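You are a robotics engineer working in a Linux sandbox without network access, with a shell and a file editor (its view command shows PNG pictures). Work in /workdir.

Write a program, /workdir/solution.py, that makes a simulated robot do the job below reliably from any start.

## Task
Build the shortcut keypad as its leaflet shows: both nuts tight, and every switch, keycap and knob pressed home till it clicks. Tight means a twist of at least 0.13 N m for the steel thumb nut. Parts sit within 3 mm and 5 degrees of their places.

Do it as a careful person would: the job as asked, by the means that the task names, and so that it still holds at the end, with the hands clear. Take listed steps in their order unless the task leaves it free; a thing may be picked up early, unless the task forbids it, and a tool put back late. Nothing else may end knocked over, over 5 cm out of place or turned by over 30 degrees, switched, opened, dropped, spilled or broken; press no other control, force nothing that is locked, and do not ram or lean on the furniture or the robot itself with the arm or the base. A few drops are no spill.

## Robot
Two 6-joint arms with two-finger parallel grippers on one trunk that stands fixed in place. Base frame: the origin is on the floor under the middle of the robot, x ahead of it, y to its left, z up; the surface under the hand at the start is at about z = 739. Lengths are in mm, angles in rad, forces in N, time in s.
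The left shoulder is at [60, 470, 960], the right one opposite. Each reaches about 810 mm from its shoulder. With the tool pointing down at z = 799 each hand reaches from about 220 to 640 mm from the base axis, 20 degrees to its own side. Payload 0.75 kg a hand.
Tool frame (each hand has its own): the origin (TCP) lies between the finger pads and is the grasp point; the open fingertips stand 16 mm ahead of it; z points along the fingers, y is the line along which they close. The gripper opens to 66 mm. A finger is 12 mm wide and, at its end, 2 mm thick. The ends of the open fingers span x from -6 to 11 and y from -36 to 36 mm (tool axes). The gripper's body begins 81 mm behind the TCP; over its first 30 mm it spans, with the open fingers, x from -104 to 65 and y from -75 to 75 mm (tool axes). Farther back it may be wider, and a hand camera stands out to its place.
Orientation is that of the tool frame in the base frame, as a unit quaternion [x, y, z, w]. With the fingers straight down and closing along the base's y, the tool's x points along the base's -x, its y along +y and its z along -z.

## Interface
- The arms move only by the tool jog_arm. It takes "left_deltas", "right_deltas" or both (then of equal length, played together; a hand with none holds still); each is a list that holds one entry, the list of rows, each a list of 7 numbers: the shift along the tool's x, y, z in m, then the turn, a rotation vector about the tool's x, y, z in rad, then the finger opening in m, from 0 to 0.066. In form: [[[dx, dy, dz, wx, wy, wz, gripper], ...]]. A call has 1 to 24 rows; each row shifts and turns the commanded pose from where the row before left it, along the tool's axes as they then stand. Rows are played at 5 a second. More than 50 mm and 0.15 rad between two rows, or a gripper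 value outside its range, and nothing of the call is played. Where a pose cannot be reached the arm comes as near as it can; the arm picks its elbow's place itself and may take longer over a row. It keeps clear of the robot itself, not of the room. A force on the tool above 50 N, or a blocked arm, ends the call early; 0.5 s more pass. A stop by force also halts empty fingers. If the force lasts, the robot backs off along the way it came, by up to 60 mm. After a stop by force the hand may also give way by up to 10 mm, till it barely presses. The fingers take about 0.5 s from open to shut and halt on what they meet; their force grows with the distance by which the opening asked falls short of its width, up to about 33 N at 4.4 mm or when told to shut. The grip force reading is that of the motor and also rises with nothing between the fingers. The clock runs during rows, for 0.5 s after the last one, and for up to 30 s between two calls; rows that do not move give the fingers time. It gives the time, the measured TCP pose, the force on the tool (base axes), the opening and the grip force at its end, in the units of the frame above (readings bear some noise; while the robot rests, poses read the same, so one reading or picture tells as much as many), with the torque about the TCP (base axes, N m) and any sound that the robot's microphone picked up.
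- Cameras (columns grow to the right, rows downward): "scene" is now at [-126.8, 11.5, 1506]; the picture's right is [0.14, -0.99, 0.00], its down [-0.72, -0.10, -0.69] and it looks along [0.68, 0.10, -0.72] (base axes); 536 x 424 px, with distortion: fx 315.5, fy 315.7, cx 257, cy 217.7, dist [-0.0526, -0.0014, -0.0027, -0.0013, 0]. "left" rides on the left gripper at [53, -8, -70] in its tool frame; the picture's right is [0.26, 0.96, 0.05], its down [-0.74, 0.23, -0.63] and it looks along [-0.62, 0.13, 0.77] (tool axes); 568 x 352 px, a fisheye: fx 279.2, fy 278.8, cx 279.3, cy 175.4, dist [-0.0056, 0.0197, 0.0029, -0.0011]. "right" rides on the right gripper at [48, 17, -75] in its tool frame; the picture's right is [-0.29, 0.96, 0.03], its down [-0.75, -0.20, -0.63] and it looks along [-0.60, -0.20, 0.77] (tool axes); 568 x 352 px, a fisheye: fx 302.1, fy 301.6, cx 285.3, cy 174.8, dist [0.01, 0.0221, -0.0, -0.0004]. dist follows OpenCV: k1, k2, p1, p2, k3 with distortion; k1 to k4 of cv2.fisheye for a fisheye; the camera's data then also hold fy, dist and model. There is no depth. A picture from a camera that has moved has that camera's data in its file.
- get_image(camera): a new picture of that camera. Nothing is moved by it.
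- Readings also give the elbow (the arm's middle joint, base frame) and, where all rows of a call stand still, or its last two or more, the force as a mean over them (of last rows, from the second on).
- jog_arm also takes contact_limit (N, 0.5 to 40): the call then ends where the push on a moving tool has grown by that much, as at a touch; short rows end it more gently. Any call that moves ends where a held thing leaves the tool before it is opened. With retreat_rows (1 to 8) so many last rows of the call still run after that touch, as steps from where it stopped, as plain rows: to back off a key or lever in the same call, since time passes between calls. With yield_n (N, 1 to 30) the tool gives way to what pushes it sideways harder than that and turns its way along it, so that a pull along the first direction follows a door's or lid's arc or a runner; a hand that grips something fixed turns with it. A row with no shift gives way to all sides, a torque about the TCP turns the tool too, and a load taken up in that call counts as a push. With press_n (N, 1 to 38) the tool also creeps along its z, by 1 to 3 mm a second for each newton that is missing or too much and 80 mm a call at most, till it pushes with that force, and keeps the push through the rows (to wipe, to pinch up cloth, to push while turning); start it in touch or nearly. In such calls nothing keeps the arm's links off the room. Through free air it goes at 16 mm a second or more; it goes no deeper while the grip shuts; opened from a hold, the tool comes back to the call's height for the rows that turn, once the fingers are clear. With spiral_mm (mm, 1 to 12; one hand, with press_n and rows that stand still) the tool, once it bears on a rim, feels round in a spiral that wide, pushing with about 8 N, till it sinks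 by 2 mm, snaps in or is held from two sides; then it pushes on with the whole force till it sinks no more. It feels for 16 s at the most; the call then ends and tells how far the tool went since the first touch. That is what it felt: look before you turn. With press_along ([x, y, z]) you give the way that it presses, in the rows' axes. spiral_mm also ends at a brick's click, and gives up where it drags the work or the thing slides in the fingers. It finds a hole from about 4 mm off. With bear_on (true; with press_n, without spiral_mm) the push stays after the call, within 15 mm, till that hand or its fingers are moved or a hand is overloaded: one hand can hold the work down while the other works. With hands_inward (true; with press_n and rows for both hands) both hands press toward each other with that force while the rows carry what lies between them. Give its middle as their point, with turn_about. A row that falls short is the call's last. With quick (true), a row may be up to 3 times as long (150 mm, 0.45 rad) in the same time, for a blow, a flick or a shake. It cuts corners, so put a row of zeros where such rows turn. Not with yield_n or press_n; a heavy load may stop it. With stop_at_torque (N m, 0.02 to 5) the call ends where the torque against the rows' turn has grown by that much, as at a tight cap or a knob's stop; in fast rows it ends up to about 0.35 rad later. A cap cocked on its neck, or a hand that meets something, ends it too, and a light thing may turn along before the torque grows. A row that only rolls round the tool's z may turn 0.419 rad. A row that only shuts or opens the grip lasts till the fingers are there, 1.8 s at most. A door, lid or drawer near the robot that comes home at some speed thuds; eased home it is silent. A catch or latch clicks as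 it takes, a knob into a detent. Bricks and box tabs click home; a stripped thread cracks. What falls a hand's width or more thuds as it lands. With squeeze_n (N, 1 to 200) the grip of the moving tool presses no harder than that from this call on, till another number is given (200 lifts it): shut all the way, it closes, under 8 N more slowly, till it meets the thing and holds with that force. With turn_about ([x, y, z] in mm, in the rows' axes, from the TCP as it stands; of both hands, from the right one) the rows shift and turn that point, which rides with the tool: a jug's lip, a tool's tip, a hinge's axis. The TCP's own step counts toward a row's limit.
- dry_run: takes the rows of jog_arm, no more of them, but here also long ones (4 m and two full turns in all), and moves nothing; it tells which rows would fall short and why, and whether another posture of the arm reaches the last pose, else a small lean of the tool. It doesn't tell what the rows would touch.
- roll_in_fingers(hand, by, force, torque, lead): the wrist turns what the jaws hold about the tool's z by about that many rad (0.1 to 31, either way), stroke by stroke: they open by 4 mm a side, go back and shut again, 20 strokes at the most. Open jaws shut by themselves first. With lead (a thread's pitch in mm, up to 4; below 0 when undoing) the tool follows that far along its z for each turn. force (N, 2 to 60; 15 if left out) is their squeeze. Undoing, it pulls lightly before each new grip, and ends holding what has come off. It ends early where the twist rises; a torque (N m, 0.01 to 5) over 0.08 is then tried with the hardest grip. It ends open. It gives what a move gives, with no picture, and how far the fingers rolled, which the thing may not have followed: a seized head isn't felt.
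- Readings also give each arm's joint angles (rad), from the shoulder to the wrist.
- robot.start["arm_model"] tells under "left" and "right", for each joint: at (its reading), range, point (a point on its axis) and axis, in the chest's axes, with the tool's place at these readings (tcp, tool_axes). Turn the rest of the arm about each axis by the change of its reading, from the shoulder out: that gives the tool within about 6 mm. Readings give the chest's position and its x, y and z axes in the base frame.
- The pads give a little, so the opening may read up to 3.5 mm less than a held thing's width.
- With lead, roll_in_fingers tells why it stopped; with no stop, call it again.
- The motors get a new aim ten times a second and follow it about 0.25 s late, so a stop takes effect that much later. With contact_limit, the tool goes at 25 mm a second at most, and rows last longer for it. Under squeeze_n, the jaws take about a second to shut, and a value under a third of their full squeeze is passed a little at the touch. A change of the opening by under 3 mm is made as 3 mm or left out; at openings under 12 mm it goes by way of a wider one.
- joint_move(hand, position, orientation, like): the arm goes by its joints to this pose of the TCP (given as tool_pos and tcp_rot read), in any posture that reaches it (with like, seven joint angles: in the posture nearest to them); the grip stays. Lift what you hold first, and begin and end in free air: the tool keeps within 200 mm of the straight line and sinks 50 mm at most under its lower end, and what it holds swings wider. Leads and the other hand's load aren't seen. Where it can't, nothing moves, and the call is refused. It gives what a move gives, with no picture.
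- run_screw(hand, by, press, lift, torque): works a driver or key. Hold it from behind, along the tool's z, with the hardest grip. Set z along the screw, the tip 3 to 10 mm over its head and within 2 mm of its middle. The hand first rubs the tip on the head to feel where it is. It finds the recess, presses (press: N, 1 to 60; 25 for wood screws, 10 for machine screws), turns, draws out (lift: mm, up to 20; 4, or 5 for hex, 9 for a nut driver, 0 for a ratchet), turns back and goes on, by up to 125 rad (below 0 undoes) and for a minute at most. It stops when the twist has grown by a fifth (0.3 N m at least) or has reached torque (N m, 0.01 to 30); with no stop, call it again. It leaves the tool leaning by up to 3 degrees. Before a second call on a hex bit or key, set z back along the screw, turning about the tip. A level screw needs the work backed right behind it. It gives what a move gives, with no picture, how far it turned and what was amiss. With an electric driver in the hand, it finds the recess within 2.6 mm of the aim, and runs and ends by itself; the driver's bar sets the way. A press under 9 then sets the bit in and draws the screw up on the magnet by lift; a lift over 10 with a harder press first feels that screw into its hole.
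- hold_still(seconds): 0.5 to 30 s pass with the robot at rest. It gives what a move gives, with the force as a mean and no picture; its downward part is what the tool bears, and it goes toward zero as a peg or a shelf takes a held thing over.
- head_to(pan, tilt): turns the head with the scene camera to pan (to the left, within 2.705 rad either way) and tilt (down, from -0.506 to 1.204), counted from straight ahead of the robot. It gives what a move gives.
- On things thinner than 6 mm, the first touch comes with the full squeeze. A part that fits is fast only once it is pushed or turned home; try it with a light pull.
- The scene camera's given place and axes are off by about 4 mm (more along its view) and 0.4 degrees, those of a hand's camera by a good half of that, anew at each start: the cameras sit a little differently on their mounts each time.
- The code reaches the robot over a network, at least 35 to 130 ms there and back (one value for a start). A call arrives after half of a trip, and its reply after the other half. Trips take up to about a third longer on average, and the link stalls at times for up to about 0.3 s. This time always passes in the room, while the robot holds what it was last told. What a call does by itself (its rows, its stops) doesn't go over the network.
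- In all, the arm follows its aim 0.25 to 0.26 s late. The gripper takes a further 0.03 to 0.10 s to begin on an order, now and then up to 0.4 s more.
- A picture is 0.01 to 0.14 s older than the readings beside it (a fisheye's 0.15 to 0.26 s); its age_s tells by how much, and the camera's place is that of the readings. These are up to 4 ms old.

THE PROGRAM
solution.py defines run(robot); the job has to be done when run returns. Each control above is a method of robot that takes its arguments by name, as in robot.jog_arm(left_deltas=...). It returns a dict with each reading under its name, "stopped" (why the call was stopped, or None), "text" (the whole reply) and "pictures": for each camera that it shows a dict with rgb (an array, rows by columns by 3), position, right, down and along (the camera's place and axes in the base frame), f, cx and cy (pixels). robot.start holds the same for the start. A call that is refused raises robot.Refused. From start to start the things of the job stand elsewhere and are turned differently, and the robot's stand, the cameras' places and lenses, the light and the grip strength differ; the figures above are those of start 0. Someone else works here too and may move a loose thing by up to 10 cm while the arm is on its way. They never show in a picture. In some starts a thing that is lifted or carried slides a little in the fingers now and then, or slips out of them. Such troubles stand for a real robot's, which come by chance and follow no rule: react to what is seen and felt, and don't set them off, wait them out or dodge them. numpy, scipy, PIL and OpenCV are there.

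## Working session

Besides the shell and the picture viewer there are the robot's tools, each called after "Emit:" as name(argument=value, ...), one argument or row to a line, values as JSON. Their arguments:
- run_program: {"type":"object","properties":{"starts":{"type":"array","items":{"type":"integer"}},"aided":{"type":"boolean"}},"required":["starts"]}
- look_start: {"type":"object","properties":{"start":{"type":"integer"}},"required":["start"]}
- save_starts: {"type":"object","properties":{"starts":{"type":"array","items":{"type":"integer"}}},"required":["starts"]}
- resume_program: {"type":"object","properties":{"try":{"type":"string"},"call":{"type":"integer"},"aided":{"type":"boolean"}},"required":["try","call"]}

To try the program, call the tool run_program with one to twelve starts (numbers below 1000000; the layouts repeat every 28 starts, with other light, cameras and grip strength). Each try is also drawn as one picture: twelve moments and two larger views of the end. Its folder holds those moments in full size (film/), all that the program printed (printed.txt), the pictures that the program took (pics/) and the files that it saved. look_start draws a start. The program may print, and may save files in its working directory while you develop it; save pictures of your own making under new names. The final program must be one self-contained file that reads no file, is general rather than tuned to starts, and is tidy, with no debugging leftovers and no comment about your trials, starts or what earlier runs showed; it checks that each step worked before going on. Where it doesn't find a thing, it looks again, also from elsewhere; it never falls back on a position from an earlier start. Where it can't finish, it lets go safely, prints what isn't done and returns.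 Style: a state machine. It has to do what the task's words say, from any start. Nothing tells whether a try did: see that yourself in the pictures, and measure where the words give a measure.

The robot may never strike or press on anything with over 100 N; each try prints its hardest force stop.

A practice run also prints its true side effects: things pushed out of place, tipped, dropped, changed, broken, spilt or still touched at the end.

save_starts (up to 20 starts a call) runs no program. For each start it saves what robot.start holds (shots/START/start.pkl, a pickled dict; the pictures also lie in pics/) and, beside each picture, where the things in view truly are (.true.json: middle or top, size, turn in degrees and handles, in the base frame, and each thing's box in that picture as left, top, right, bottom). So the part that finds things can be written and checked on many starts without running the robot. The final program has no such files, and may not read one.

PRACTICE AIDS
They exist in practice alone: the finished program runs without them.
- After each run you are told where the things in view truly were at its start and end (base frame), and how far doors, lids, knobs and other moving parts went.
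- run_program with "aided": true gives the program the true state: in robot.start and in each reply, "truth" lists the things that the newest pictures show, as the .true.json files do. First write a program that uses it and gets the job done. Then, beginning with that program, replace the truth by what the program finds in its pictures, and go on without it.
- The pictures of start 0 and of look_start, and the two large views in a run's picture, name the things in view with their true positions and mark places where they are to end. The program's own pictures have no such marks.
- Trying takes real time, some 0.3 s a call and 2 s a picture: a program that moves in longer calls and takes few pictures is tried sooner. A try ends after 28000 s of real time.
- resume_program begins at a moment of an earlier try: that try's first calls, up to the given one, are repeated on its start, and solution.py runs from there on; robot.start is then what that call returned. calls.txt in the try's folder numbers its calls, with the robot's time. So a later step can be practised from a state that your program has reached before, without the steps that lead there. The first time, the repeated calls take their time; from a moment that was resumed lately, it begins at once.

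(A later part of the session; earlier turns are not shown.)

```bash
cd /workdir && cat src/h_job.py | head -420
```

```text
# ---------------------------------------------------------------- planning

LEANS = np.r_[np.arange(-0.7, 0.85, 0.1)]


def grasps(lie, scale, leans=LEANS):
    """The tool's poses in a part's frame with which it can be taken as it lies, each with its lean."""
    return [(resized(inverse(lie.pose) @ hold, scale) @ placed(hand(0.0, lean), PINCH, 4 * abs(np.sin(lean)) * UP), lean)
            for hold in lie.holds for lean in leans]


def plan_carry(cell, arm, lie, frame, targets, on_keypad):
    """The cheapest way for an arm to bring a part from its frame to one of the targets: cost, arm, source, grasp, target."""
    room, kind, scale = cell.room, lie.kind, cell.estimate.scale
    hull = hand_points(opening_for(kind))
    sources = [turn @ resized(lie.pose, scale) for turn in turned(frame, lie.symmetry)]
    best = (np.inf, arm, None, None, None)

    def cost(tool, on_bench):
        strain = arm.chain.strain(tool) + 0.5 * np.arccos(np.clip(-tool[2, 2], -1, 1)) ** 2
        if strain == np.inf:
            return strain
        if on_bench:
            return strain + room.hindrance(apply(tool, hull)) + cell.blocked_near(tool)
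        if kind is NUT:
            strain += 0.1 * abs(arm.chain.unfold(tool)[2] - 2.2)
        return strain + (room.intrusion(apply(tool, hull)) / 8) ** 2

    for grasp, lean in grasps(lie, scale, [0.0] if kind is NUT and on_keypad else LEANS):
        taking, source = cheapest((cost(source @ grasp, True), source) for source in sources)
        taking += (0.8 * abs(lean) if on_keypad else 0.0) + norm(grasp[:2, 3]) / 400
        if taking < best[0]:
            putting, target = cheapest((cost(target @ grasp, not on_keypad) + extra, target) for extra, target in targets)
            best = cheapest([best, (taking + putting, arm, source, grasp, target)])
    return best


def opening_for(kind):
    return min(kind.width + 13, WIDE)


def plan_keypad(cell, parts):
    """The best place for the keypad that it can be slid to, the area that it sweeps, and the parts in its way."""
    room, frame = cell.room, cell.keypad.pose
    blocked = room.cluttered.copy()
    for board in cell.boards.values():
        room.paint(blocked, cell.outline(board.pose, 12), 1)
    room.paint(blocked, cell.outline(frame, 7), 0)
    askew, options = wrap(np.pi / 2 - yaw_of(frame), np.pi), []
    for x, y, turn in itertools.product(range(-140, 50, 10), range(-160, 170, 10), (0, askew)):
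        goal = level(frame[:3, 3] + [x, y, 0], yaw_of(frame) + turn)
        studs = apply(goal, np.c_[STUDS, [0, 0]] * cell.estimate.scale)
        cost = room.intrusion(studs + 150 * UP, 110) / 10 + max(0.0, 380 - goal[0, 3]) / 50
        for arm, stud in zip(cell.arms, sorted(studs, key=lambda stud: -stud[1])):
            to_stud, to_middle = norm((np.array([stud, goal[:3, 3]]) - arm.chain.shoulder)[:, :2]) - arm.chain.reach
            cost += max(0.0, to_stud + 25) / 40 + max(0.0, to_stud + 5) / 5 + max(0.0, to_middle) / 120
        swept, in_way = np.vstack([cell.outline(frame, 4), cell.outline(goal, 26)]), []
        if x or y or turn:
            hull = cv2.convexHull(swept[:, :2].astype(np.float32))
            in_way = [part for part in parts if cv2.pointPolygonTest(hull, part.position[:2].tolist(), True) > -8]
            cost += 0.3 + np.hypot(x, y) / 1000 + 0.1 * abs(turn) + 0.2 * len(in_way)
        options.append((cost, goal, swept, in_way))
    best = (np.inf,)
    for cost, goal, swept, in_way in sorted(options, key=lambda option: option[0]):
        if cost < best[0]:
            path = room.paint(0 * blocked, np.vstack([cell.outline(frame, 0), cell.outline(goal, 6)]), 1)
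            best = cheapest([best, (cost + cv2.sumElems(path * blocked)[0] / 60, goal, swept, in_way)])
    return best[1:]


# ---------------------------------------------------------------- the job

class State(enum.Enum):
    LOOK_ROUND = enum.auto()
    SURVEY = enum.auto()
    CHOOSE = enum.auto()
    MAKE_ROOM = enum.auto()
    SLIDE = enum.auto()
    FIND = enum.auto()
    PLAN = enum.auto()
    PICK = enum.auto()
    SET_DOWN = enum.auto()
    CARRY = enum.auto()
    THREAD = enum.auto()
    SEAT = enum.auto()
    SCREW = enum.auto()
    PRESS = enum.auto()
    CHECK = enum.auto()
    RECOVER = enum.auto()
    FINISH = enum.auto()


class Step:
    """One part that has to go to one place."""

    def __init__(self, kind, number):
        self.kind, self.number, self.place = kind, number, kind.places[number]
        self.setbacks = 0

    def __str__(self):
        return self.kind.name + (f" {self.number + 1}" if len(self.kind.places) > 1 else "")


class Job:
    """The state machine. Each state is the method of its name, which gives the next state."""

    PATIENCE = 8

    def __init__(self, robot):
        self.cell = Cell(robot)
        self.keypad, self.room = self.cell.keypad, self.cell.room
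        self.steps = [Step(kind, number) for kind in BOARDS + SMALL_PARTS for number in range(len(kind.places))]
        self.step = self.steps[0]       # the step whose part is being handled
        self.state = State.LOOK_ROUND
        self.arm = self.thing = self.sighting = self.grasp = self.target = None
        self.goal = self.kept_free = self.placed_for = None
        self.direct = False

    def run(self):
        while self.state:
            try:
                self.state = getattr(self, self.state.name.lower())()
            except (Trouble, self.cell.robot.Refused) as trouble:
                print(f"{self.step}: {trouble}")
                self.step.setbacks += 1
                self.state = State.RECOVER if self.step.setbacks < self.PATIENCE else State.FINISH

    def loose_parts(self):
        """Which sighting is the part of which step."""
        steps, sightings = [step for step in self.steps if step.kind in SMALL_PARTS], self.cell.sightings
        costs = [[sighting.unlike(step.kind, step.number) for sighting in sightings] + [1.05] * len(steps) for step in steps]
        return {steps[i]: sightings[j] for i, j in zip(*linear_sum_assignment(costs)) if j < len(sightings)}

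    def seat_pose(self, height):
        """The tool's pose with which the held part is over its place, at this height."""
        return self.keypad.at(*self.step.place, height) @ self.target @ inverse(self.thing.frame)

    def height_of(self, point):
        return apply(inverse(self.keypad.pose), point)[2] / self.keypad.scale

    def holding(self):
        return self.arm.opening == 0 and -5 < self.arm.gap - self.step.kind.width * self.keypad.scale < 2.5

    def let_go(self, rise=35.0):
        self.arm.grip(self.arm.gap + 7)
        self.thing.relocate(self.thing.pose, [1, 1, 1, 0.02, 0.02, 0.01])
        self.arm.move(raised(self.arm.tool, rise), step=10, free=False)

    def look_round(self):
        self.cell.look_from_above()
        return State.SURVEY

    def survey(self):
        cell = self.cell
        cell.survey()
        self.room.discount([cell.outline(thing.pose, 9) for thing in (self.keypad, *cell.boards.values())]
                           + [circle(36, 0) + part.position for part in self.loose_parts().values()])
        return State.CHOOSE

    def choose(self):
        if not self.steps:
            return State.FINISH
        self.step, self.kept_free = self.steps[0], None
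        return State.MAKE_ROOM if self.step.kind in (CIRCUIT_BOARD, NUT) and self.placed_for is not self.step.kind else State.FIND

    def make_room(self):
        """The keypad has to stand where both arms reach it; parts in its way are put aside first."""
        frame, parts = self.keypad.pose, self.loose_parts()
        self.goal, swept, in_way = plan_keypad(self.cell, parts.values())
        near = max(norm((frame[:3, 3] - arm.chain.shoulder)[:2]) for arm in self.cell.arms) < 660
        if norm(self.goal - frame).max() < 0.02 or near and self.step.kind in BOARDS:
            self.placed_for = self.step.kind
            return State.FIND
        if not in_way:
            return State.SLIDE
        self.step, self.kept_free = next(step for step in parts if parts[step] in in_way), swept
        return State.FIND

    def slide(self):
        """Each hand takes a stud, and together they slide the keypad over the bench."""
        cell, keypad, arms = self.cell, self.keypad, self.cell.arms
        floor, corner = 18.6 if CIRCUIT_BOARD in cell.boards else PLATE_TOP + 0.3, PINCH + [2, 0, 0]
        hull, holds = hand_points(20), []
        for arm, stud in zip(arms, sorted(STUDS, key=lambda stud: -keypad.at(*stud)[1, 3])):
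            bearing = heading(keypad.at(*stud)[:3, 3] - arm.chain.shoulder) - yaw_of(keypad.pose)
            options = []
            for yaw, lean in itertools.product(spaced(0.6, 0.2), np.arange(0.1, 0.86, 0.05)):
                hold = placed(hand(bearing + yaw, lean), corner, np.r_[stud, floor + 3 * np.sin(lean)] * keypad.scale)
                options.append((lean + sum(arm.chain.strain(tool) + self.room.intrusion(apply(tool, hull)) / 10
                                           for tool in (keypad.pose @ hold, self.goal @ hold)), hold))
            holds.append(cheapest(options)[1])
        cell.park(arms[1])
        for arm, hold in zip(arms, holds):
            cell.go(arm, raised(keypad.pose @ hold, 25), opening=20)
            cell.look_at_work(arm)
            arm.move(keypad.pose @ hold, step=8)
            arm.settle(keypad.pose @ hold, corner, 1.0, 0.8, 4)
            arm.grip(0)
        start, count = keypad.pose, 18
        shift, turn = self.goal[:3, 3] - start[:3, 3], wrap(yaw_of(self.goal) - yaw_of(start))
        path = [level(start[:3, 3] + share * shift, yaw_of(start) + share * turn) for share in np.arange(1, count + 1) / count]
        rows = {arm.side + "_deltas": [[row for aim in arm.aims_along(frame @ hold for frame in path)[0]
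                                        for row in arm.rows_to(aim, 0)]] for arm, hold in zip(arms, holds)}
        reply = cell.robot.jog_arm(**rows)
        for arm in arms:
            arm.take_reply(reply)
        for arm in arms:
            arm.grip(20)
            arm.move(cell.cruising(arm, arm.tool), step=12, free=False)
        keypad.frame = self.goal
        keypad.loosen(8 * cell.NUDGE)
        cell.locate(keypad)
        if norm(keypad.pose[:3, 3] - self.goal[:3, 3]) > 15:
            raise Trouble("the keypad did not come along")
        return State.CHOOSE

    def find(self):
        if self.step.kind in BOARDS:
            self.cell.locate(self.cell.boards[self.step.kind])
            return State.PLAN
        inspected = []
        while (sighting := self.loose_parts().get(self.step)) and len(inspected) < 6:
            if sighting in inspected:
                self.sighting = sighting
                return State.PLAN
            inspected.append(self.cell.inspect(sighting.position))
        self.step.setbacks += 1.5
        return State.SURVEY if self.step.setbacks < self.PATIENCE else State.FINISH

    def plan(self):
        """A part goes straight to its place if it can; else it is first set down upright where that is easy."""
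        cell, step, kind = self.cell, self.step, self.step.kind
        if kind in BOARDS:
            self.thing, self.sighting = cell.boards[kind], None
            lie, frame = kind.lies[0], self.thing.pose
        else:
            self.thing = cell.part
            _, lie, frame, _ = self.sighting.matches[kind]
        self.room.set_known([cell.outline(self.keypad.pose, 2, 18), cell.outline(self.keypad.pose, -5, 36)]
                            + [cell.outline(board.pose, -2, 8) for board in cell.boards.values() if board is not self.thing]
                            + [circle(25, 15) + part.position for part in self.loose_parts().values() if part is not self.sighting])
        seat, options = self.keypad.at(*step.place, kind.rim), []
        for arm in cell.arms:
            if self.kept_free is None and not lie.tip:
                options.append((*plan_carry(cell, arm, lie, frame, [(0.0, at) for at in turned(seat, kind.symmetry)], True), True))
        detour = 0.45 + 0.5 * step.setbacks
        for arm in cell.arms:
            if kind in SMALL_PARTS and min((option[0] for option in options), default=np.inf) > detour:
                rest = resized(kind.lies[int(lie.tip > 3)].pose, cell.estimate.scale)
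                spots = self.room.free_spots({arm, cell.nearest_arm(seat[:3, 3])}, self.kept_free)
                targets = [(0.05 * rank + 2 * abs(tilt), raised(at, 8 * abs(tilt)) @ rest @ pose(rot([0, tilt, 0])))
                           for rank, spot in enumerate(spots) for at in turned(pose(position=spot), ROUND)
                           for tilt in (spaced(0.4, 0.2) if lie.tip else [0])]
                cost, *way = plan_carry(cell, arm, lie, frame, targets, False)
                options.append((cost + detour, *way, False))
        cost, self.arm, source, self.grasp, target, self.direct = cheapest(options)
        if cost > 12:
            raise Trouble("no hand gets at it")
        self.target = inverse(seat) @ target if self.direct else target
        if kind in SMALL_PARTS:
            self.thing.shape = kind.shape
            self.thing.relocate(source, [1.5, 1.5, 1.2, 0.003, 0.003, 0.05 * (kind.symmetry != ROUND) + 0.001])
        return State.PICK

    def pick(self):
        cell, arm, thing, kind = self.cell, self.arm, self.thing, self.step.kind

        def correct():
            return thing.watch(cell.look(arm), [0.3, 0.3, 0.2, 0, 0, 0], support=0.4, in_view=0.2)

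        cell.travel(arm, raised(thing.pose @ self.grasp, 45), opening=opening_for(kind))
        seen = correct()
        arm.move(raised(thing.pose @ self.grasp, 22), step=12)
        if not correct() and not seen:
            raise Trouble("it is no longer there")
        arm.settle(raised(thing.pose @ self.grasp, 22), aside=2.0, height=4.0, tries=3)
        arm.move(raised(thing.pose @ self.grasp, 0.5), step=8)
        correct()
        if arm.miss(thing.pose @ self.grasp, PINCH)[2] < -8 or not arm.settle(thing.pose @ self.grasp, aside=1.2, height=0.9):
            if norm(arm.miss(thing.pose @ self.grasp, PINCH)[:3]) > 2.5:
                cell.blocked.append(thing.pose @ self.grasp)
                raise Trouble("the hand does not get down to it")
        frame = inverse(arm.tool) @ thing.pose
        arm.grip(0)
        if not self.holding():
            raise Trouble("the fingers missed it")
        thing.relocate(shifted(frame, [0, -apply(frame, self.grasp[:3, 3])[1], 0]), [0.8, 0.8, 0.8, 0.025, 0.025, 0.025], arm)
        if self.sighting:
            cell.forget(self.sighting.position)
        arm.move(raised(arm.tool, 25), step=10, free=False)
        return State.CARRY if self.direct else State.SET_DOWN

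    def set_down(self):
        cell, arm, thing = self.cell, self.arm, self.thing
        cell.travel(arm, raised(self.target @ inverse(thing.frame), 15))
        thing.watch(cell.look(arm), cell.SLIP, support=0.4, in_view=0.15)
        tool, point = self.target @ inverse(thing.frame), thing.frame[:3, 3]
        arm.move(raised(tool, 3), step=5)
        arm.peck(tool, point, 3)
        position = thing.pose[:3, 3]
        self.let_go()
        cell.inspect(position)
        self.step.setbacks += 0.5
        return State.CHOOSE

    def carry(self):
        cell, arm, kind = self.cell, self.arm, self.step.kind
        aside = self.keypad.pose[:3, :3] @ [0, -40 * (kind in BOARDS), 0]      # a board would hide the keypad
        cell.travel(arm, shifted(self.seat_pose(kind.rim + 26), 1.3 * aside))
        cell.look_at_work(arm, self.thing)
        arm.move(shifted(self.seat_pose(kind.rim + (18 if kind in BOARDS else 9)), aside), step=12)
        cell.look_at_work(arm, self.thing)
        if not self.holding():
            raise Trouble("it has slipped")
        return State.THREAD if kind in BOARDS else State.SEAT

    def thread(self):
        """Brings a board's holes onto the studs, the one that the camera sees first."""
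        cell, arm, board, keypad, kind = self.cell, self.arm, self.thing, self.keypad, self.step.kind
        near, far = sorted(STUDS, key=lambda stud: apply(board.frame, np.r_[stud, 0])[0])
        hole = np.r_[near, 0] * keypad.scale

        def over(height):
            dip = pose(rot([0, 0.022 * np.sign(near[0]), 0]))
            return keypad.at(*near, height) @ dip @ pose(position=-hole) @ inverse(board.frame)

        def height(stud):
            return self.height_of(board.at(*stud)[:3, 3])

        arm.move(over(kind.rim + 16), step=12)
        arm.settle(over(kind.rim + 16), apply(board.frame, hole), 1.5, 4.0, 3)
        arm.move(over(kind.rim + 5), step=6)
        arm.settle(over(kind.rim + 5), apply(board.frame, hole), 0.7, 3.0, 4)
        for attempt in range(6):
            cell.look_at_work(arm, board, False)
            way = (-1) ** attempt
            if height(near) > kind.rim - 1.8:
                arm.feel_about(over(kind.rim), apply(board.frame, hole), 3 + 0.3 * attempt, 0.014, 0.012 * way)
            elif height(far) > kind.rim - 2.5:
                arm.feel_about(raised(arm.tool, kind.rim - height(far)), PINCH, 2, 0.004, 0, 0.035 * way)
            else:
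                break
        else:
            raise Trouble("it does not go onto the studs")
        keypad.frame = level(np.r_[board.pose[:2, 3], keypad.frame[2, 3]], yaw_of(board.pose))
        arm.move(self.seat_pose(kind.home), step=2, free=False)
        self.let_go(60)
        keypad.loosen(4 * cell.NUDGE)
        return State.CHECK

    def seat(self):
        """Lowers a small part gently until it sinks into its seat."""
        cell, arm, kind = self.cell, self.arm, self.step.kind
        bias, self.clicks = np.zeros(3), arm.clicks
        for attempt in range(10):
            point = self.thing.frame[:3, 3]
            arm.peck(shifted(self.seat_pose(kind.rim), bias), point, 5 if kind is SWITCH else 3)
            miss = arm.miss(self.seat_pose(kind.rim), point)
            if kind is NUT:
                arm.feel_about(self.seat_pose(kind.rim), point, 3, 0.010, 0.008 * (-1) ** attempt)
            cell.look_at_work(arm, self.thing)
            now = arm.miss(self.seat_pose(kind.rim), self.thing.frame[:3, 3])
            if now[2] > (0.8 if kind is NUT else 1.5) and norm(now[:2]) < 1.3 or arm.clicks > self.clicks:
                return State.SCREW if kind is NUT else State.PRESS
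            bias[:2] = np.clip(bias[:2] + 0.6 * miss[:2], -3, 3)
        raise Trouble("it does not sink into its seat")

    def press(self):
        arm, point = self.arm, self.thing.frame[:3, 3]
        for force in (8, 16, 24, 31, 37):
            if arm.clicks == self.clicks:
                arm.press(point, force - 4, force)
        arm.press(point, 0)
        self.let_go()
        if arm.clicks == self.clicks:
            raise Trouble("it did not click")
        return State.CHECK

    def screw(self):
        """Runs the nut down stroke by stroke, while the other hand keeps the keypad from turning along."""
        cell, arm, keypad, place = self.cell, self.arm, self.keypad, self.step.place
        helper, point = cell.other(arm), np.array([1.0, 0.0, PINCH[2]])
        rolled = 0.0

        def left_to_roll():
            return 2.5 + arm.chain.sign * arm.joints[5]

        def take_again(stroke):
            arm.jog(arm.roll_rows(0, 25) * 3 + arm.roll_rows(left_to_roll() - stroke, 25))
            tool = placed(arm.tool[:3, :3], point, keypad.at(*place, max(28.2 - 0.08 * rolled, PLATE_TOP) + 2.6)[:3, 3])
            arm.settle(tool, point, 0.8, 1.0, 4)
            idle = arm.twist
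            arm.grip(0)
            if not self.holding():
                raise Trouble("it has come off the stud")
            return idle

        rolled += left_to_roll()
        arm.jog(arm.roll_rows(rolled, 0))
        arm.grip(25)
        self.thing.relocate(self.thing.pose, np.ones(6))
        spot = keypad.at(-0.76 * place[0], 6, PLATE_TOP)[:3, 3]
        tool = placed(hand(heading(spot - helper.chain.shoulder), 0.45), PINCH, spot)
        cell.go(helper, raised(tool, 8), opening=0)
        helper.settle(raised(tool, 5), aside=1.5, height=2)
        for force in (3, 12):
            helper.play([helper.bearing_down(raised(tool, 2), PINCH, force)] * 2)
        cell.look_at_work(arm)
        tight = False
        while not tight:
            if rolled > 90:
                raise Trouble("it does not get tight")
            take_again(5.0)
            rolled += left_to_roll()
            stopped = arm.jog(arm.roll_rows(left_to_roll(), 0), stop_at_torque=0.1)
            rolled -= left_to_roll()
            if stopped or arm.twist > 0.14:
                idle, twists = take_again(3.0), [0.0]
                while len(twists) < 12 and not tight:
                    arm.jog(arm.roll_rows(0.12, 0) + arm.roll_rows(0, 0) * 3)
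```

```bash
cd /workdir && sed -n 420,470p src/h_job.py; cat src/g_cell.py src/f_things.py
```

```text
                    arm.jog(arm.roll_rows(0.12, 0) + arm.roll_rows(0, 0) * 3)
                    twists.append(arm.twist - max(idle, 0.03))
                    tight = min(twists[-2:]) > 0.17
        arm.jog(arm.roll_rows(-0.03, 0))
        self.let_go()
        helper.move(cell.cruising(helper, helper.tool), step=10, free=False)
        return State.CHECK

    def check(self):
        """Sees from two sides whether the part sits at its place."""
        cell, keypad, thing, kind = self.cell, self.keypad, self.thing, self.step.kind
        bare, home = keypad.shape, np.r_[self.step.place, kind.home]
        views = [cell.view_of(keypad.at(*home)[:3, 3], 190 if kind in BOARDS else 150, turn, 0.1, arm=self.arm)
                 for turn in (-0.6, 0.6)]
        keypad.shape, thing.shape = union(bare, kind.shape.at(*home)), kind.shape.behind(bare.at(*-home))
        seen = [keypad.watch(view, cell.NUDGE, support=0.4, in_view=0.1) for view in views]
        thing.relocate(keypad.at(*home), [1.0, 1.0, 2.5, 0.03, 0.03, 0.03])
        seen += [thing.track(view, 0.4) for view in views]
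        corners = thing.scale * kind.shape.points
        if sum(seen) < 3 or norm(apply(inverse(keypad.at(*home)) @ thing.pose, corners) - corners).max() > 2.5:
            keypad.shape, thing.shape = bare, kind.shape
            raise Trouble("it does not sit at its place")
        self.steps.remove(self.step)
        cell.boards.pop(kind, None)
        return State.SURVEY if kind is PLATE else State.CHOOSE

    def recover(self):
        """Frees the hands and makes sure of the keypad; a part that is still held is tried again or set down."""
        cell, held = self.cell, self.thing and self.thing.holder and self.holding()
        for arm in cell.arms:
            if not (held and arm is self.arm):
                arm.grip(max(arm.opening, arm.gap + 7))
            arm.move(cell.cruising(arm, arm.tool), step=10, free=False)
        if held:
            return State.CARRY if self.direct else State.SET_DOWN
        if self.thing and self.thing.holder:
            self.thing.relocate(self.thing.pose, [10, 10, 10, 0.05, 0.05, 0.1])
        return State.CHOOSE if len(cell.palettes) == 2 else State.LOOK_ROUND

    def finish(self):
        for arm in self.cell.arms:
            arm.grip(max(arm.opening, arm.gap + 7))
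            self.cell.park(arm)
        if self.steps:
            print("Not done:", ", ".join(map(str, self.steps)))


def run(robot):
    Job(robot).run()
# ---------------------------------------------------------------- the robot at its bench

class Cell:
    """The robot, what it knows of its workplace, and how it gets about there."""

    CRUISE = 72.0      # the fingertips' height over the bench on their way
    NUDGE = np.array([0.5, 0.5, 0.0, 0.0, 0.0, 0.005])          # what a touch may do to the keypad
    SLIP = np.array([0.3, 0.3, 0.3, 0.015, 0.015, 0.012])       # and to a thing in the fingers

    def __init__(self, robot):
        self.robot = robot
        self.estimate = Estimate()
        self.arms = [Arm(robot, side, self.estimate) for side in ("left", "right")]
        self.room = Room()
        self.keypad = Thing(base_shape(), pose(), self.estimate, np.ones(6))
        self.boards = {kind: Thing(kind.shape, pose(), self.estimate, np.ones(6)) for kind in BOARDS}
        self.part = Thing(None, pose(), self.estimate, np.ones(6))
        self.palettes, self.sightings, self.surveys = {}, [], 0
        self.blocked = []       # poses that a hand could not get down to

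    # getting about

    def other(self, arm):
        return self.arms[arm is self.arms[0]]

    def nearest_arm(self, point):
        return min(self.arms, key=lambda arm: norm(point - arm.chain.shoulder))

    def blocked_near(self, tool):
        return sum(norm(pose_vector(inverse(other) @ tool) / [15, 15, 15, 0.5, 0.5, 0.5]) < 1 for other in self.blocked)

    def cruising(self, arm, tool):
        return arm.chain.pulled_in(raised(tool, max(0.0, self.room.bench + self.CRUISE - apply(tool, PINCH)[2])))

    def go(self, arm, target, **options):
        """Goes up, across and down, by way of the open middle of the bench where the straight way is too tight."""
        start, end, hull = self.cruising(arm, arm.tool), self.cruising(arm, target), hand_points(WIDE)
        out, back = (arm.chain.pulled_in(shifted(tool, [np.clip(tool[0, 3], 320, 440) - tool[0, 3], 0, 0]))
                     for tool in (start, end))

        def tightness(route):
            return sum(self.room.intrusion(apply(tool, hull), 25) ** 2
                       for leg in zip(route, route[1:]) for tool in arm.chain.between(*leg, 25)[:-1])

        route = min(([start, end], [start, out, end], [start, back, end], [start, out, back, end]), key=tightness)
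        arm.move(*route, target, **options)

    def park(self, arm):
        home = pose(hand(0.0), [320, arm.chain.sign * 440, 900])
        if norm(arm.tool[:3, 3] - home[:3, 3]) > 60:
            self.go(arm, home, step=40) if self.room.bench else arm.move(home, step=40)

    def travel(self, arm, target, **options):
        self.park(self.other(arm))
        self.go(arm, target, **options)

    # looking

    def look(self, arm, at_fingers=False):
        picture = self.robot.get_image(camera=arm.side)["pictures"][arm.side]
        arm.note_picture(picture)
        view = View(picture, arm)
        if at_fingers:
            tips = finger_pair(arm.gap, FINGERTIP).outline_from(arm.mount[:3, 3], FINGERTIP[0][0] + 0.5)
            Thing(tips, pose(), self.estimate, [0.15, 0.15, 0.3, 0.002, 0.002, 0.002], arm, False).track(view)
        for sections in (FINGERTIP, FINGER_SHANK, FINGER_ROOT):
            for points in np.split(finger_pair(arm.gap, sections).points, 2):
                view.cover(apply(inverse(arm.mount), points))
        return view

    def view_of(self, point, distance, turn=0.0, lean=-0.1, slant=0.3, arm=None):
        """Looks at a point through the clear part of the picture, with the hand about as turned and leant as asked."""
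        options, hull = [], hand_points(WIDE)
        arm = arm or self.nearest_arm(point)
        eye, bearing = arm.mount[:3, 3], heading(point - arm.chain.shoulder)
        for yaw, more, farther in itertools.product(spaced(2.0, 0.4), np.arange(-0.4, 0.9, 0.08), (0.0, 0.4, 0.8)):
            ray = unit(np.array([-np.tan(slant + farther / 2), eye[1] / (eye[2] - PINCH[2]), 1]))
            tool = placed(hand(bearing + turn + yaw, lean + more), eye + distance * (1 + farther) * ray, point)
            strain = arm.chain.strain(tool)
            if strain < np.inf:
                cost = 0.3 * strain + abs(more) + 0.2 * abs(yaw) + 2 * farther + self.room.intrusion(apply(tool, hull), 25) / 10
                options.append((cost, tool))
        if not options:
            raise Trouble("a place is too far off to look at")
        self.travel(arm, self.cruising(arm, cheapest(options)[1]), opening=WIDE, step=35)
        return self.look(arm)

    def look_from_above(self):
        """Finds the big things with the head's camera, and with their help the errors of the arms."""
        for arm in self.arms:
            self.park(arm)
        self.robot.head_to(pan=0.0, tilt=0.9)
        picture = self.robot.get_image(camera="scene")["pictures"]["scene"]
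        for thing, frame in zip((self.boards[CIRCUIT_BOARD], self.keypad, self.boards[PLATE]), find_boards(picture)):
            tilt = 1e-4 if thing is self.keypad else 0.05
            thing.relocate(frame, [12, 10, 10, tilt, tilt, 0.05])
        self.room.bench = BENCH
        self.room.leaflet, self.room.leaflet_width = find_leaflet(picture, BENCH)
        for arm in self.arms:
            self.calibrate(arm)
        self.room.leaflet, self.room.leaflet_width = find_leaflet(picture, self.room.bench)

    def calibrate(self, arm):
        """Looks at a board and at the base with the wrist bent many ways, which shows the errors of the joints."""
        board = min(self.boards.values(), key=lambda thing: norm(thing.pose[:3, 3] - arm.chain.shoulder))
        poses = ((board, 0, 0, 0), (board, 0.9, 0, 0.4), (board, 2.2, 0.3, 0), (board, 1.2, -0.3, 0), (board, -1.2, 0, -0.4),
                 (board, -2.3, 0.1, 0.3), (self.keypad, -0.7, 0.2, 0), (self.keypad, 0.7, 0.3, 0))
        for number, (thing, roll, lean, side) in enumerate(poses):
            point = thing.pose[:3, 3]
            turn = rot_z(heading(point - arm.chain.shoulder)) @ rot([side, -lean, 0]) @ hand(roll)
            tool = self.cruising(arm, placed(turn, [-30, 0, 120], point))
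            while self.room.intrusion(apply(tool, hand_points(WIDE)), 35) > 0 and tool[0, 3] > 400:
                tool = shifted(tool, [-10, 0, 0])
            if arm.chain.strain(shifted(tool, -10 * unit(arm.chain.to_wrist(tool)))) < np.inf:
                self.travel(arm, tool, step=35)
                self.track_big_things(self.look(arm, number < 2))

    def track_big_things(self, view):
        for thing in sorted((self.keypad, *self.boards.values()), key=lambda thing: norm(thing.in_camera(view)[:3, 3])):
            if norm(thing.in_camera(view)[:3, 3]) < 380:
                if thing.lead < 0.8:
                    thing.face_likelier_way(view)
                thing.track(view)
        self.room.bench = self.keypad.frame[2, 3] - FEET

    def read_leaflet(self, arm):
        """Reads the keys' colours off the leaflet, and finds more nearly where it stands."""
        room = self.room
        for bearing in (0.0, -0.3 * arm.chain.sign, 0.2 * arm.chain.sign):
            guess = room.leaflet @ pose(position=DRAWING_PLACE * room.leaflet_width)
            view = self.view_of(guess[:3, 3], 230, bearing - heading(guess[:3, 3] - arm.chain.shoulder), 0.2, 0.75, arm)
            _, (fit,) = follow([view], drawing_shape(), guess, DRAWING_SCALE * room.leaflet_width, 80, spaced(0.06, 0.03),
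                               [5, 5, 15, 0.03, 0.03, 0.03], sizes=1 + spaced(0.12, 0.03))
            if fit.support > 0.45 and fit.in_view > 0.9:
                self.palettes[arm] = Palette(view, fit.pose)
                return view
        raise Trouble("the leaflet can't be read")

    def survey(self):
        """Looks the whole bench over for loose parts, each time from other places."""
        room, views, number = self.room, [], self.surveys
        aside, turn = ([0, 0], [25, 50], [-25, -50])[number % 3], (0.0, 0.8, -0.8, 1.6)[number % 4]
        self.surveys += 1
        for row, y in enumerate((-360, -180, 0, 180, 360)):
            for x in (250, 350, 450, 550, 660)[::(-1) ** row]:
                views.append(self.view_of(np.array([x + aside[0], y + aside[1], room.bench]), 240, turn))
                self.track_big_things(views[-1])
            if row % 2 and views[-1].arm not in self.palettes:
                views.append(self.read_leaflet(views[-1].arm))
        self.place_leaflet(views)
        spots = [np.r_[spot, room.bench] for spot in room.map(views)]
        found = [Sighting(views, spot, self.estimate.scale, self.palettes, number > 1) for spot in spots if self.is_open(spot)]
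        earlier, self.sightings = self.sightings, []
        for sighting in sorted(found, key=lambda sighting: -sighting.score) + earlier:
            if sighting.score > 0.42 and all(norm(sighting.position - other.position) > 11 for other in self.sightings):
                self.sightings.append(sighting)

    def place_leaflet(self, views):
        room = self.room
        shape = mark(oblong(room.leaflet_width, 300, 0, y=150), 6)
        shape = shape.part(shape.points[:, 1] < 160)

        def shown(view):
            return view.shows(view.pixels(apply(inverse(view.camera) @ room.leaflet, shape.points))[None]).mean()

        room.leaflet, _ = follow(sorted(views, key=shown)[:-7:-1], shape, room.leaflet, 1.0, 35, spaced(0.02, 0.02),
                                 [10, 10, 10, 0.003, 0.03, 0.02], 4.0)

    def is_open(self, spot):
        """Whether a loose part can lie there in the open."""
        covered = any((np.abs(apply(inverse(thing.pose), spot)[:2]) < thing.scale * np.array([112, 26])).all()
                      for thing in (self.keypad, *self.boards.values()))
        near = norm(spot - self.nearest_arm(spot).chain.shoulder) < 790 and abs(spot[1]) < 520
        return near and not covered and self.room.intrusion(spot[None] + 9 * UP, -10) == 0

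    def inspect(self, position):
        """Takes a close look at what lies there, from two sides."""
        views = [self.view_of(position + 8 * UP, 160, turn) for turn in (-0.5, 0.5)]
        spot = np.r_[position[:2], self.room.bench]
        sighting = Sighting(views, spot, self.estimate.scale, self.palettes, True)
        self.forget(position)
        self.forget(sighting.position)
        self.sightings.append(sighting)
        return sighting

    def forget(self, position):
        self.sightings = [sighting for sighting in self.sightings if norm((sighting.position - position)[:2]) > 10]

    def locate(self, thing):
        """Finds the keypad or a board again, which someone may have moved."""
        loose = np.array([1, 1, 0, 0, 0, 1]) if thing is self.keypad else np.ones(6)
        for turn in (0.0, 0.8, -0.8):
            view = self.view_of(thing.pose[:3, 3], 260, turn)
            if thing.watch(view, self.NUDGE):
                return
            thing.loosen(loose * [35, 35, 8, 0.03, 0.03, 0.25])
            if thing.track(view, 0.5, 0.4):
                thing.watch(self.view_of(thing.pose[:3, 3], 220, turn + 0.7), self.NUDGE)
                return
        raise Trouble("a big part is not to be found")

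    def look_at_work(self, arm, held=None, keypad=True):
        """Sees how the held thing sits in the fingers, and where the keypad is."""
        view = self.look(arm)
        if held:
            held.watch(view, self.SLIP, support=0.4, in_view=0.15)
            view.cover(apply(held.in_camera(view), held.shape.points))
        if keypad and not self.keypad.watch(view, self.NUDGE, support=0.4, in_view=0.05):
            raise Trouble("the keypad is not where it was")

    def outline(self, frame, margin, height=0.0):
        return apply(frame, oblong(236 * self.estimate.scale + 2 * margin, 68 * self.estimate.scale + 2 * margin, height))


# ---------------------------------------------------------------- things

class Thing:
    """A rigid thing whose pose is estimated: in the base frame or, while a hand holds it, in that tool's frame."""

    MODEL_ERROR = np.array([0.08, 0.08, 0.2, 0.002, 0.002, 0.001])

    def __init__(self, shape, frame, estimate, doubt, holder=None, of_kit=True):
        self.shape, self.frame, self.estimate, self.holder, self.of_kit = shape, frame, estimate, holder, of_kit
        self.block = estimate.add(self, doubt)
        self.lead = 0.0

    def correct(self, change):
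        self.frame = self.frame @ small_pose(change)

    @property
    def pose(self):
        return self.holder.tool @ self.frame if self.holder else self.frame

    @property
    def scale(self):
        return self.estimate.scale if self.of_kit else 1.0

    def at(self, x, y, z=0.0):
        """The pose of a point of the shape."""
        return self.pose @ pose(position=np.array([x, y, z]) * self.scale)

    def relocate(self, frame, doubt, holder=None):
        self.frame, self.holder = frame, holder
        self.estimate.loosen(self.block, doubt, 0.0)

    def loosen(self, doubt):
        self.estimate.loosen(self.block, doubt)

    def in_camera(self, view):
        """The pose in the camera's frame, in the units of the shape."""
        return resized(inverse(view.arm.mount if self.holder else view.camera) @ self.frame, 1 / self.scale)

    def sensitivity(self, view):
        """How that pose changes with the estimate."""
        arm, estimate, seen = view.arm, self.estimate, self.in_camera(view)
        turn, place = seen[:3, :3].T, seen[:3, 3]
        by_camera = -np.block([[turn / self.scale, turn @ np.cross(place, np.eye(3))], [np.zeros((3, 3)), turn]])
        jacobian = np.zeros((6, len(estimate.covariance)))
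        jacobian[:, self.block] = np.diag([1 / self.scale] * 3 + [1] * 3)
        jacobian[:3, estimate.block[0]] = -turn @ place * self.of_kit
        jacobian[:, arm.block[arm.MOUNT]] = by_camera
        if not self.holder:
            tool, motion = arm.true_forward(view.joints)
            camera = tool @ arm.mount
            motion[:3] += np.cross(motion[3:].T, camera[:3, 3] - tool[:3, 3]).T
            by_joints = by_camera @ np.kron(np.eye(2), camera[:3, :3].T) @ motion
            jacobian[:, arm.block[:18]] = np.hstack([by_joints, by_joints * arm.levers(view.joints), by_joints])
        return jacobian

    def fit(self, view):
        """Looks for the thing as far round its expected place as the doubt about it goes."""
        expected = self.in_camera(view)
        prior = self.estimate.spread(self.sensitivity(view)) + np.diag(self.MODEL_ERROR ** 2)
        doubt, distance, extent = np.sqrt(np.diag(prior)), norm(expected[:3, 3]), norm(self.shape.points[:, :2]).max()
        cell, start = max(distance / view.lens["f"], extent / 120), expected
        if view.shows(view.pixels(apply(expected, self.shape.points))[None]).mean() > 0.2:
            yaws = spaced(min(3 * doubt[5], 0.8), 2.5 * cell / extent)
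            sizes = 1 + spaced(min(2 * doubt[2] / distance, 0.15), 4 * cell / extent)
            start = search(view, self.shape, expected, min(2 + 3 * norm(doubt[:3]), 130), cell, yaws, sizes)[1]
        fit = Fit(view, self.shape, start, expected, prior, (9, 6, 4, 3, 2, 2) if doubt[3:5].max() > 0.015 else (4, 3, 2, 2))
        fit.prior, fit.surprise = prior, np.sqrt(fit.change @ np.linalg.solve(prior, fit.change))
        return fit

    def accept(self, view, fit):
        self.estimate.update(self.sensitivity(view), lambda: pose_vector(inverse(self.in_camera(view)) @ fit.pose),
                             fit.prior, fit.covariance)

    def track(self, view, support=0.45, in_view=0.25):
        """Takes the picture in if it shows the thing plainly, about where it is expected."""
        fit = self.fit(view)
        seen = fit.support > support and fit.in_view > in_view and fit.surprise < 6
        if seen:
            self.accept(view, fit)
        return seen

    def watch(self, view, doubt, **limits):
        """Tracks a thing that may have shifted by about this doubt or, failing that, by several times more."""
        for factor in (1, 7):
            self.loosen(factor * np.asarray(doubt))
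            if self.track(view, **limits):
                return True
        return False

    def turn_round(self):
        self.frame, self.lead = self.frame @ pose(rot_z(np.pi)), -self.lead
        self.estimate.loosen(self.block[[0, 1, 3, 4]], 0.0, -1.0)

    def face_likelier_way(self, view):
        """Adds up, picture by picture, by how much the thing matches better than it would after a half turn."""
        for _ in range(2):
            fit = self.fit(view)
            self.lead += fit.support * fit.in_view
            self.turn_round()
        if self.lead < 0:
            self.turn_round()
```

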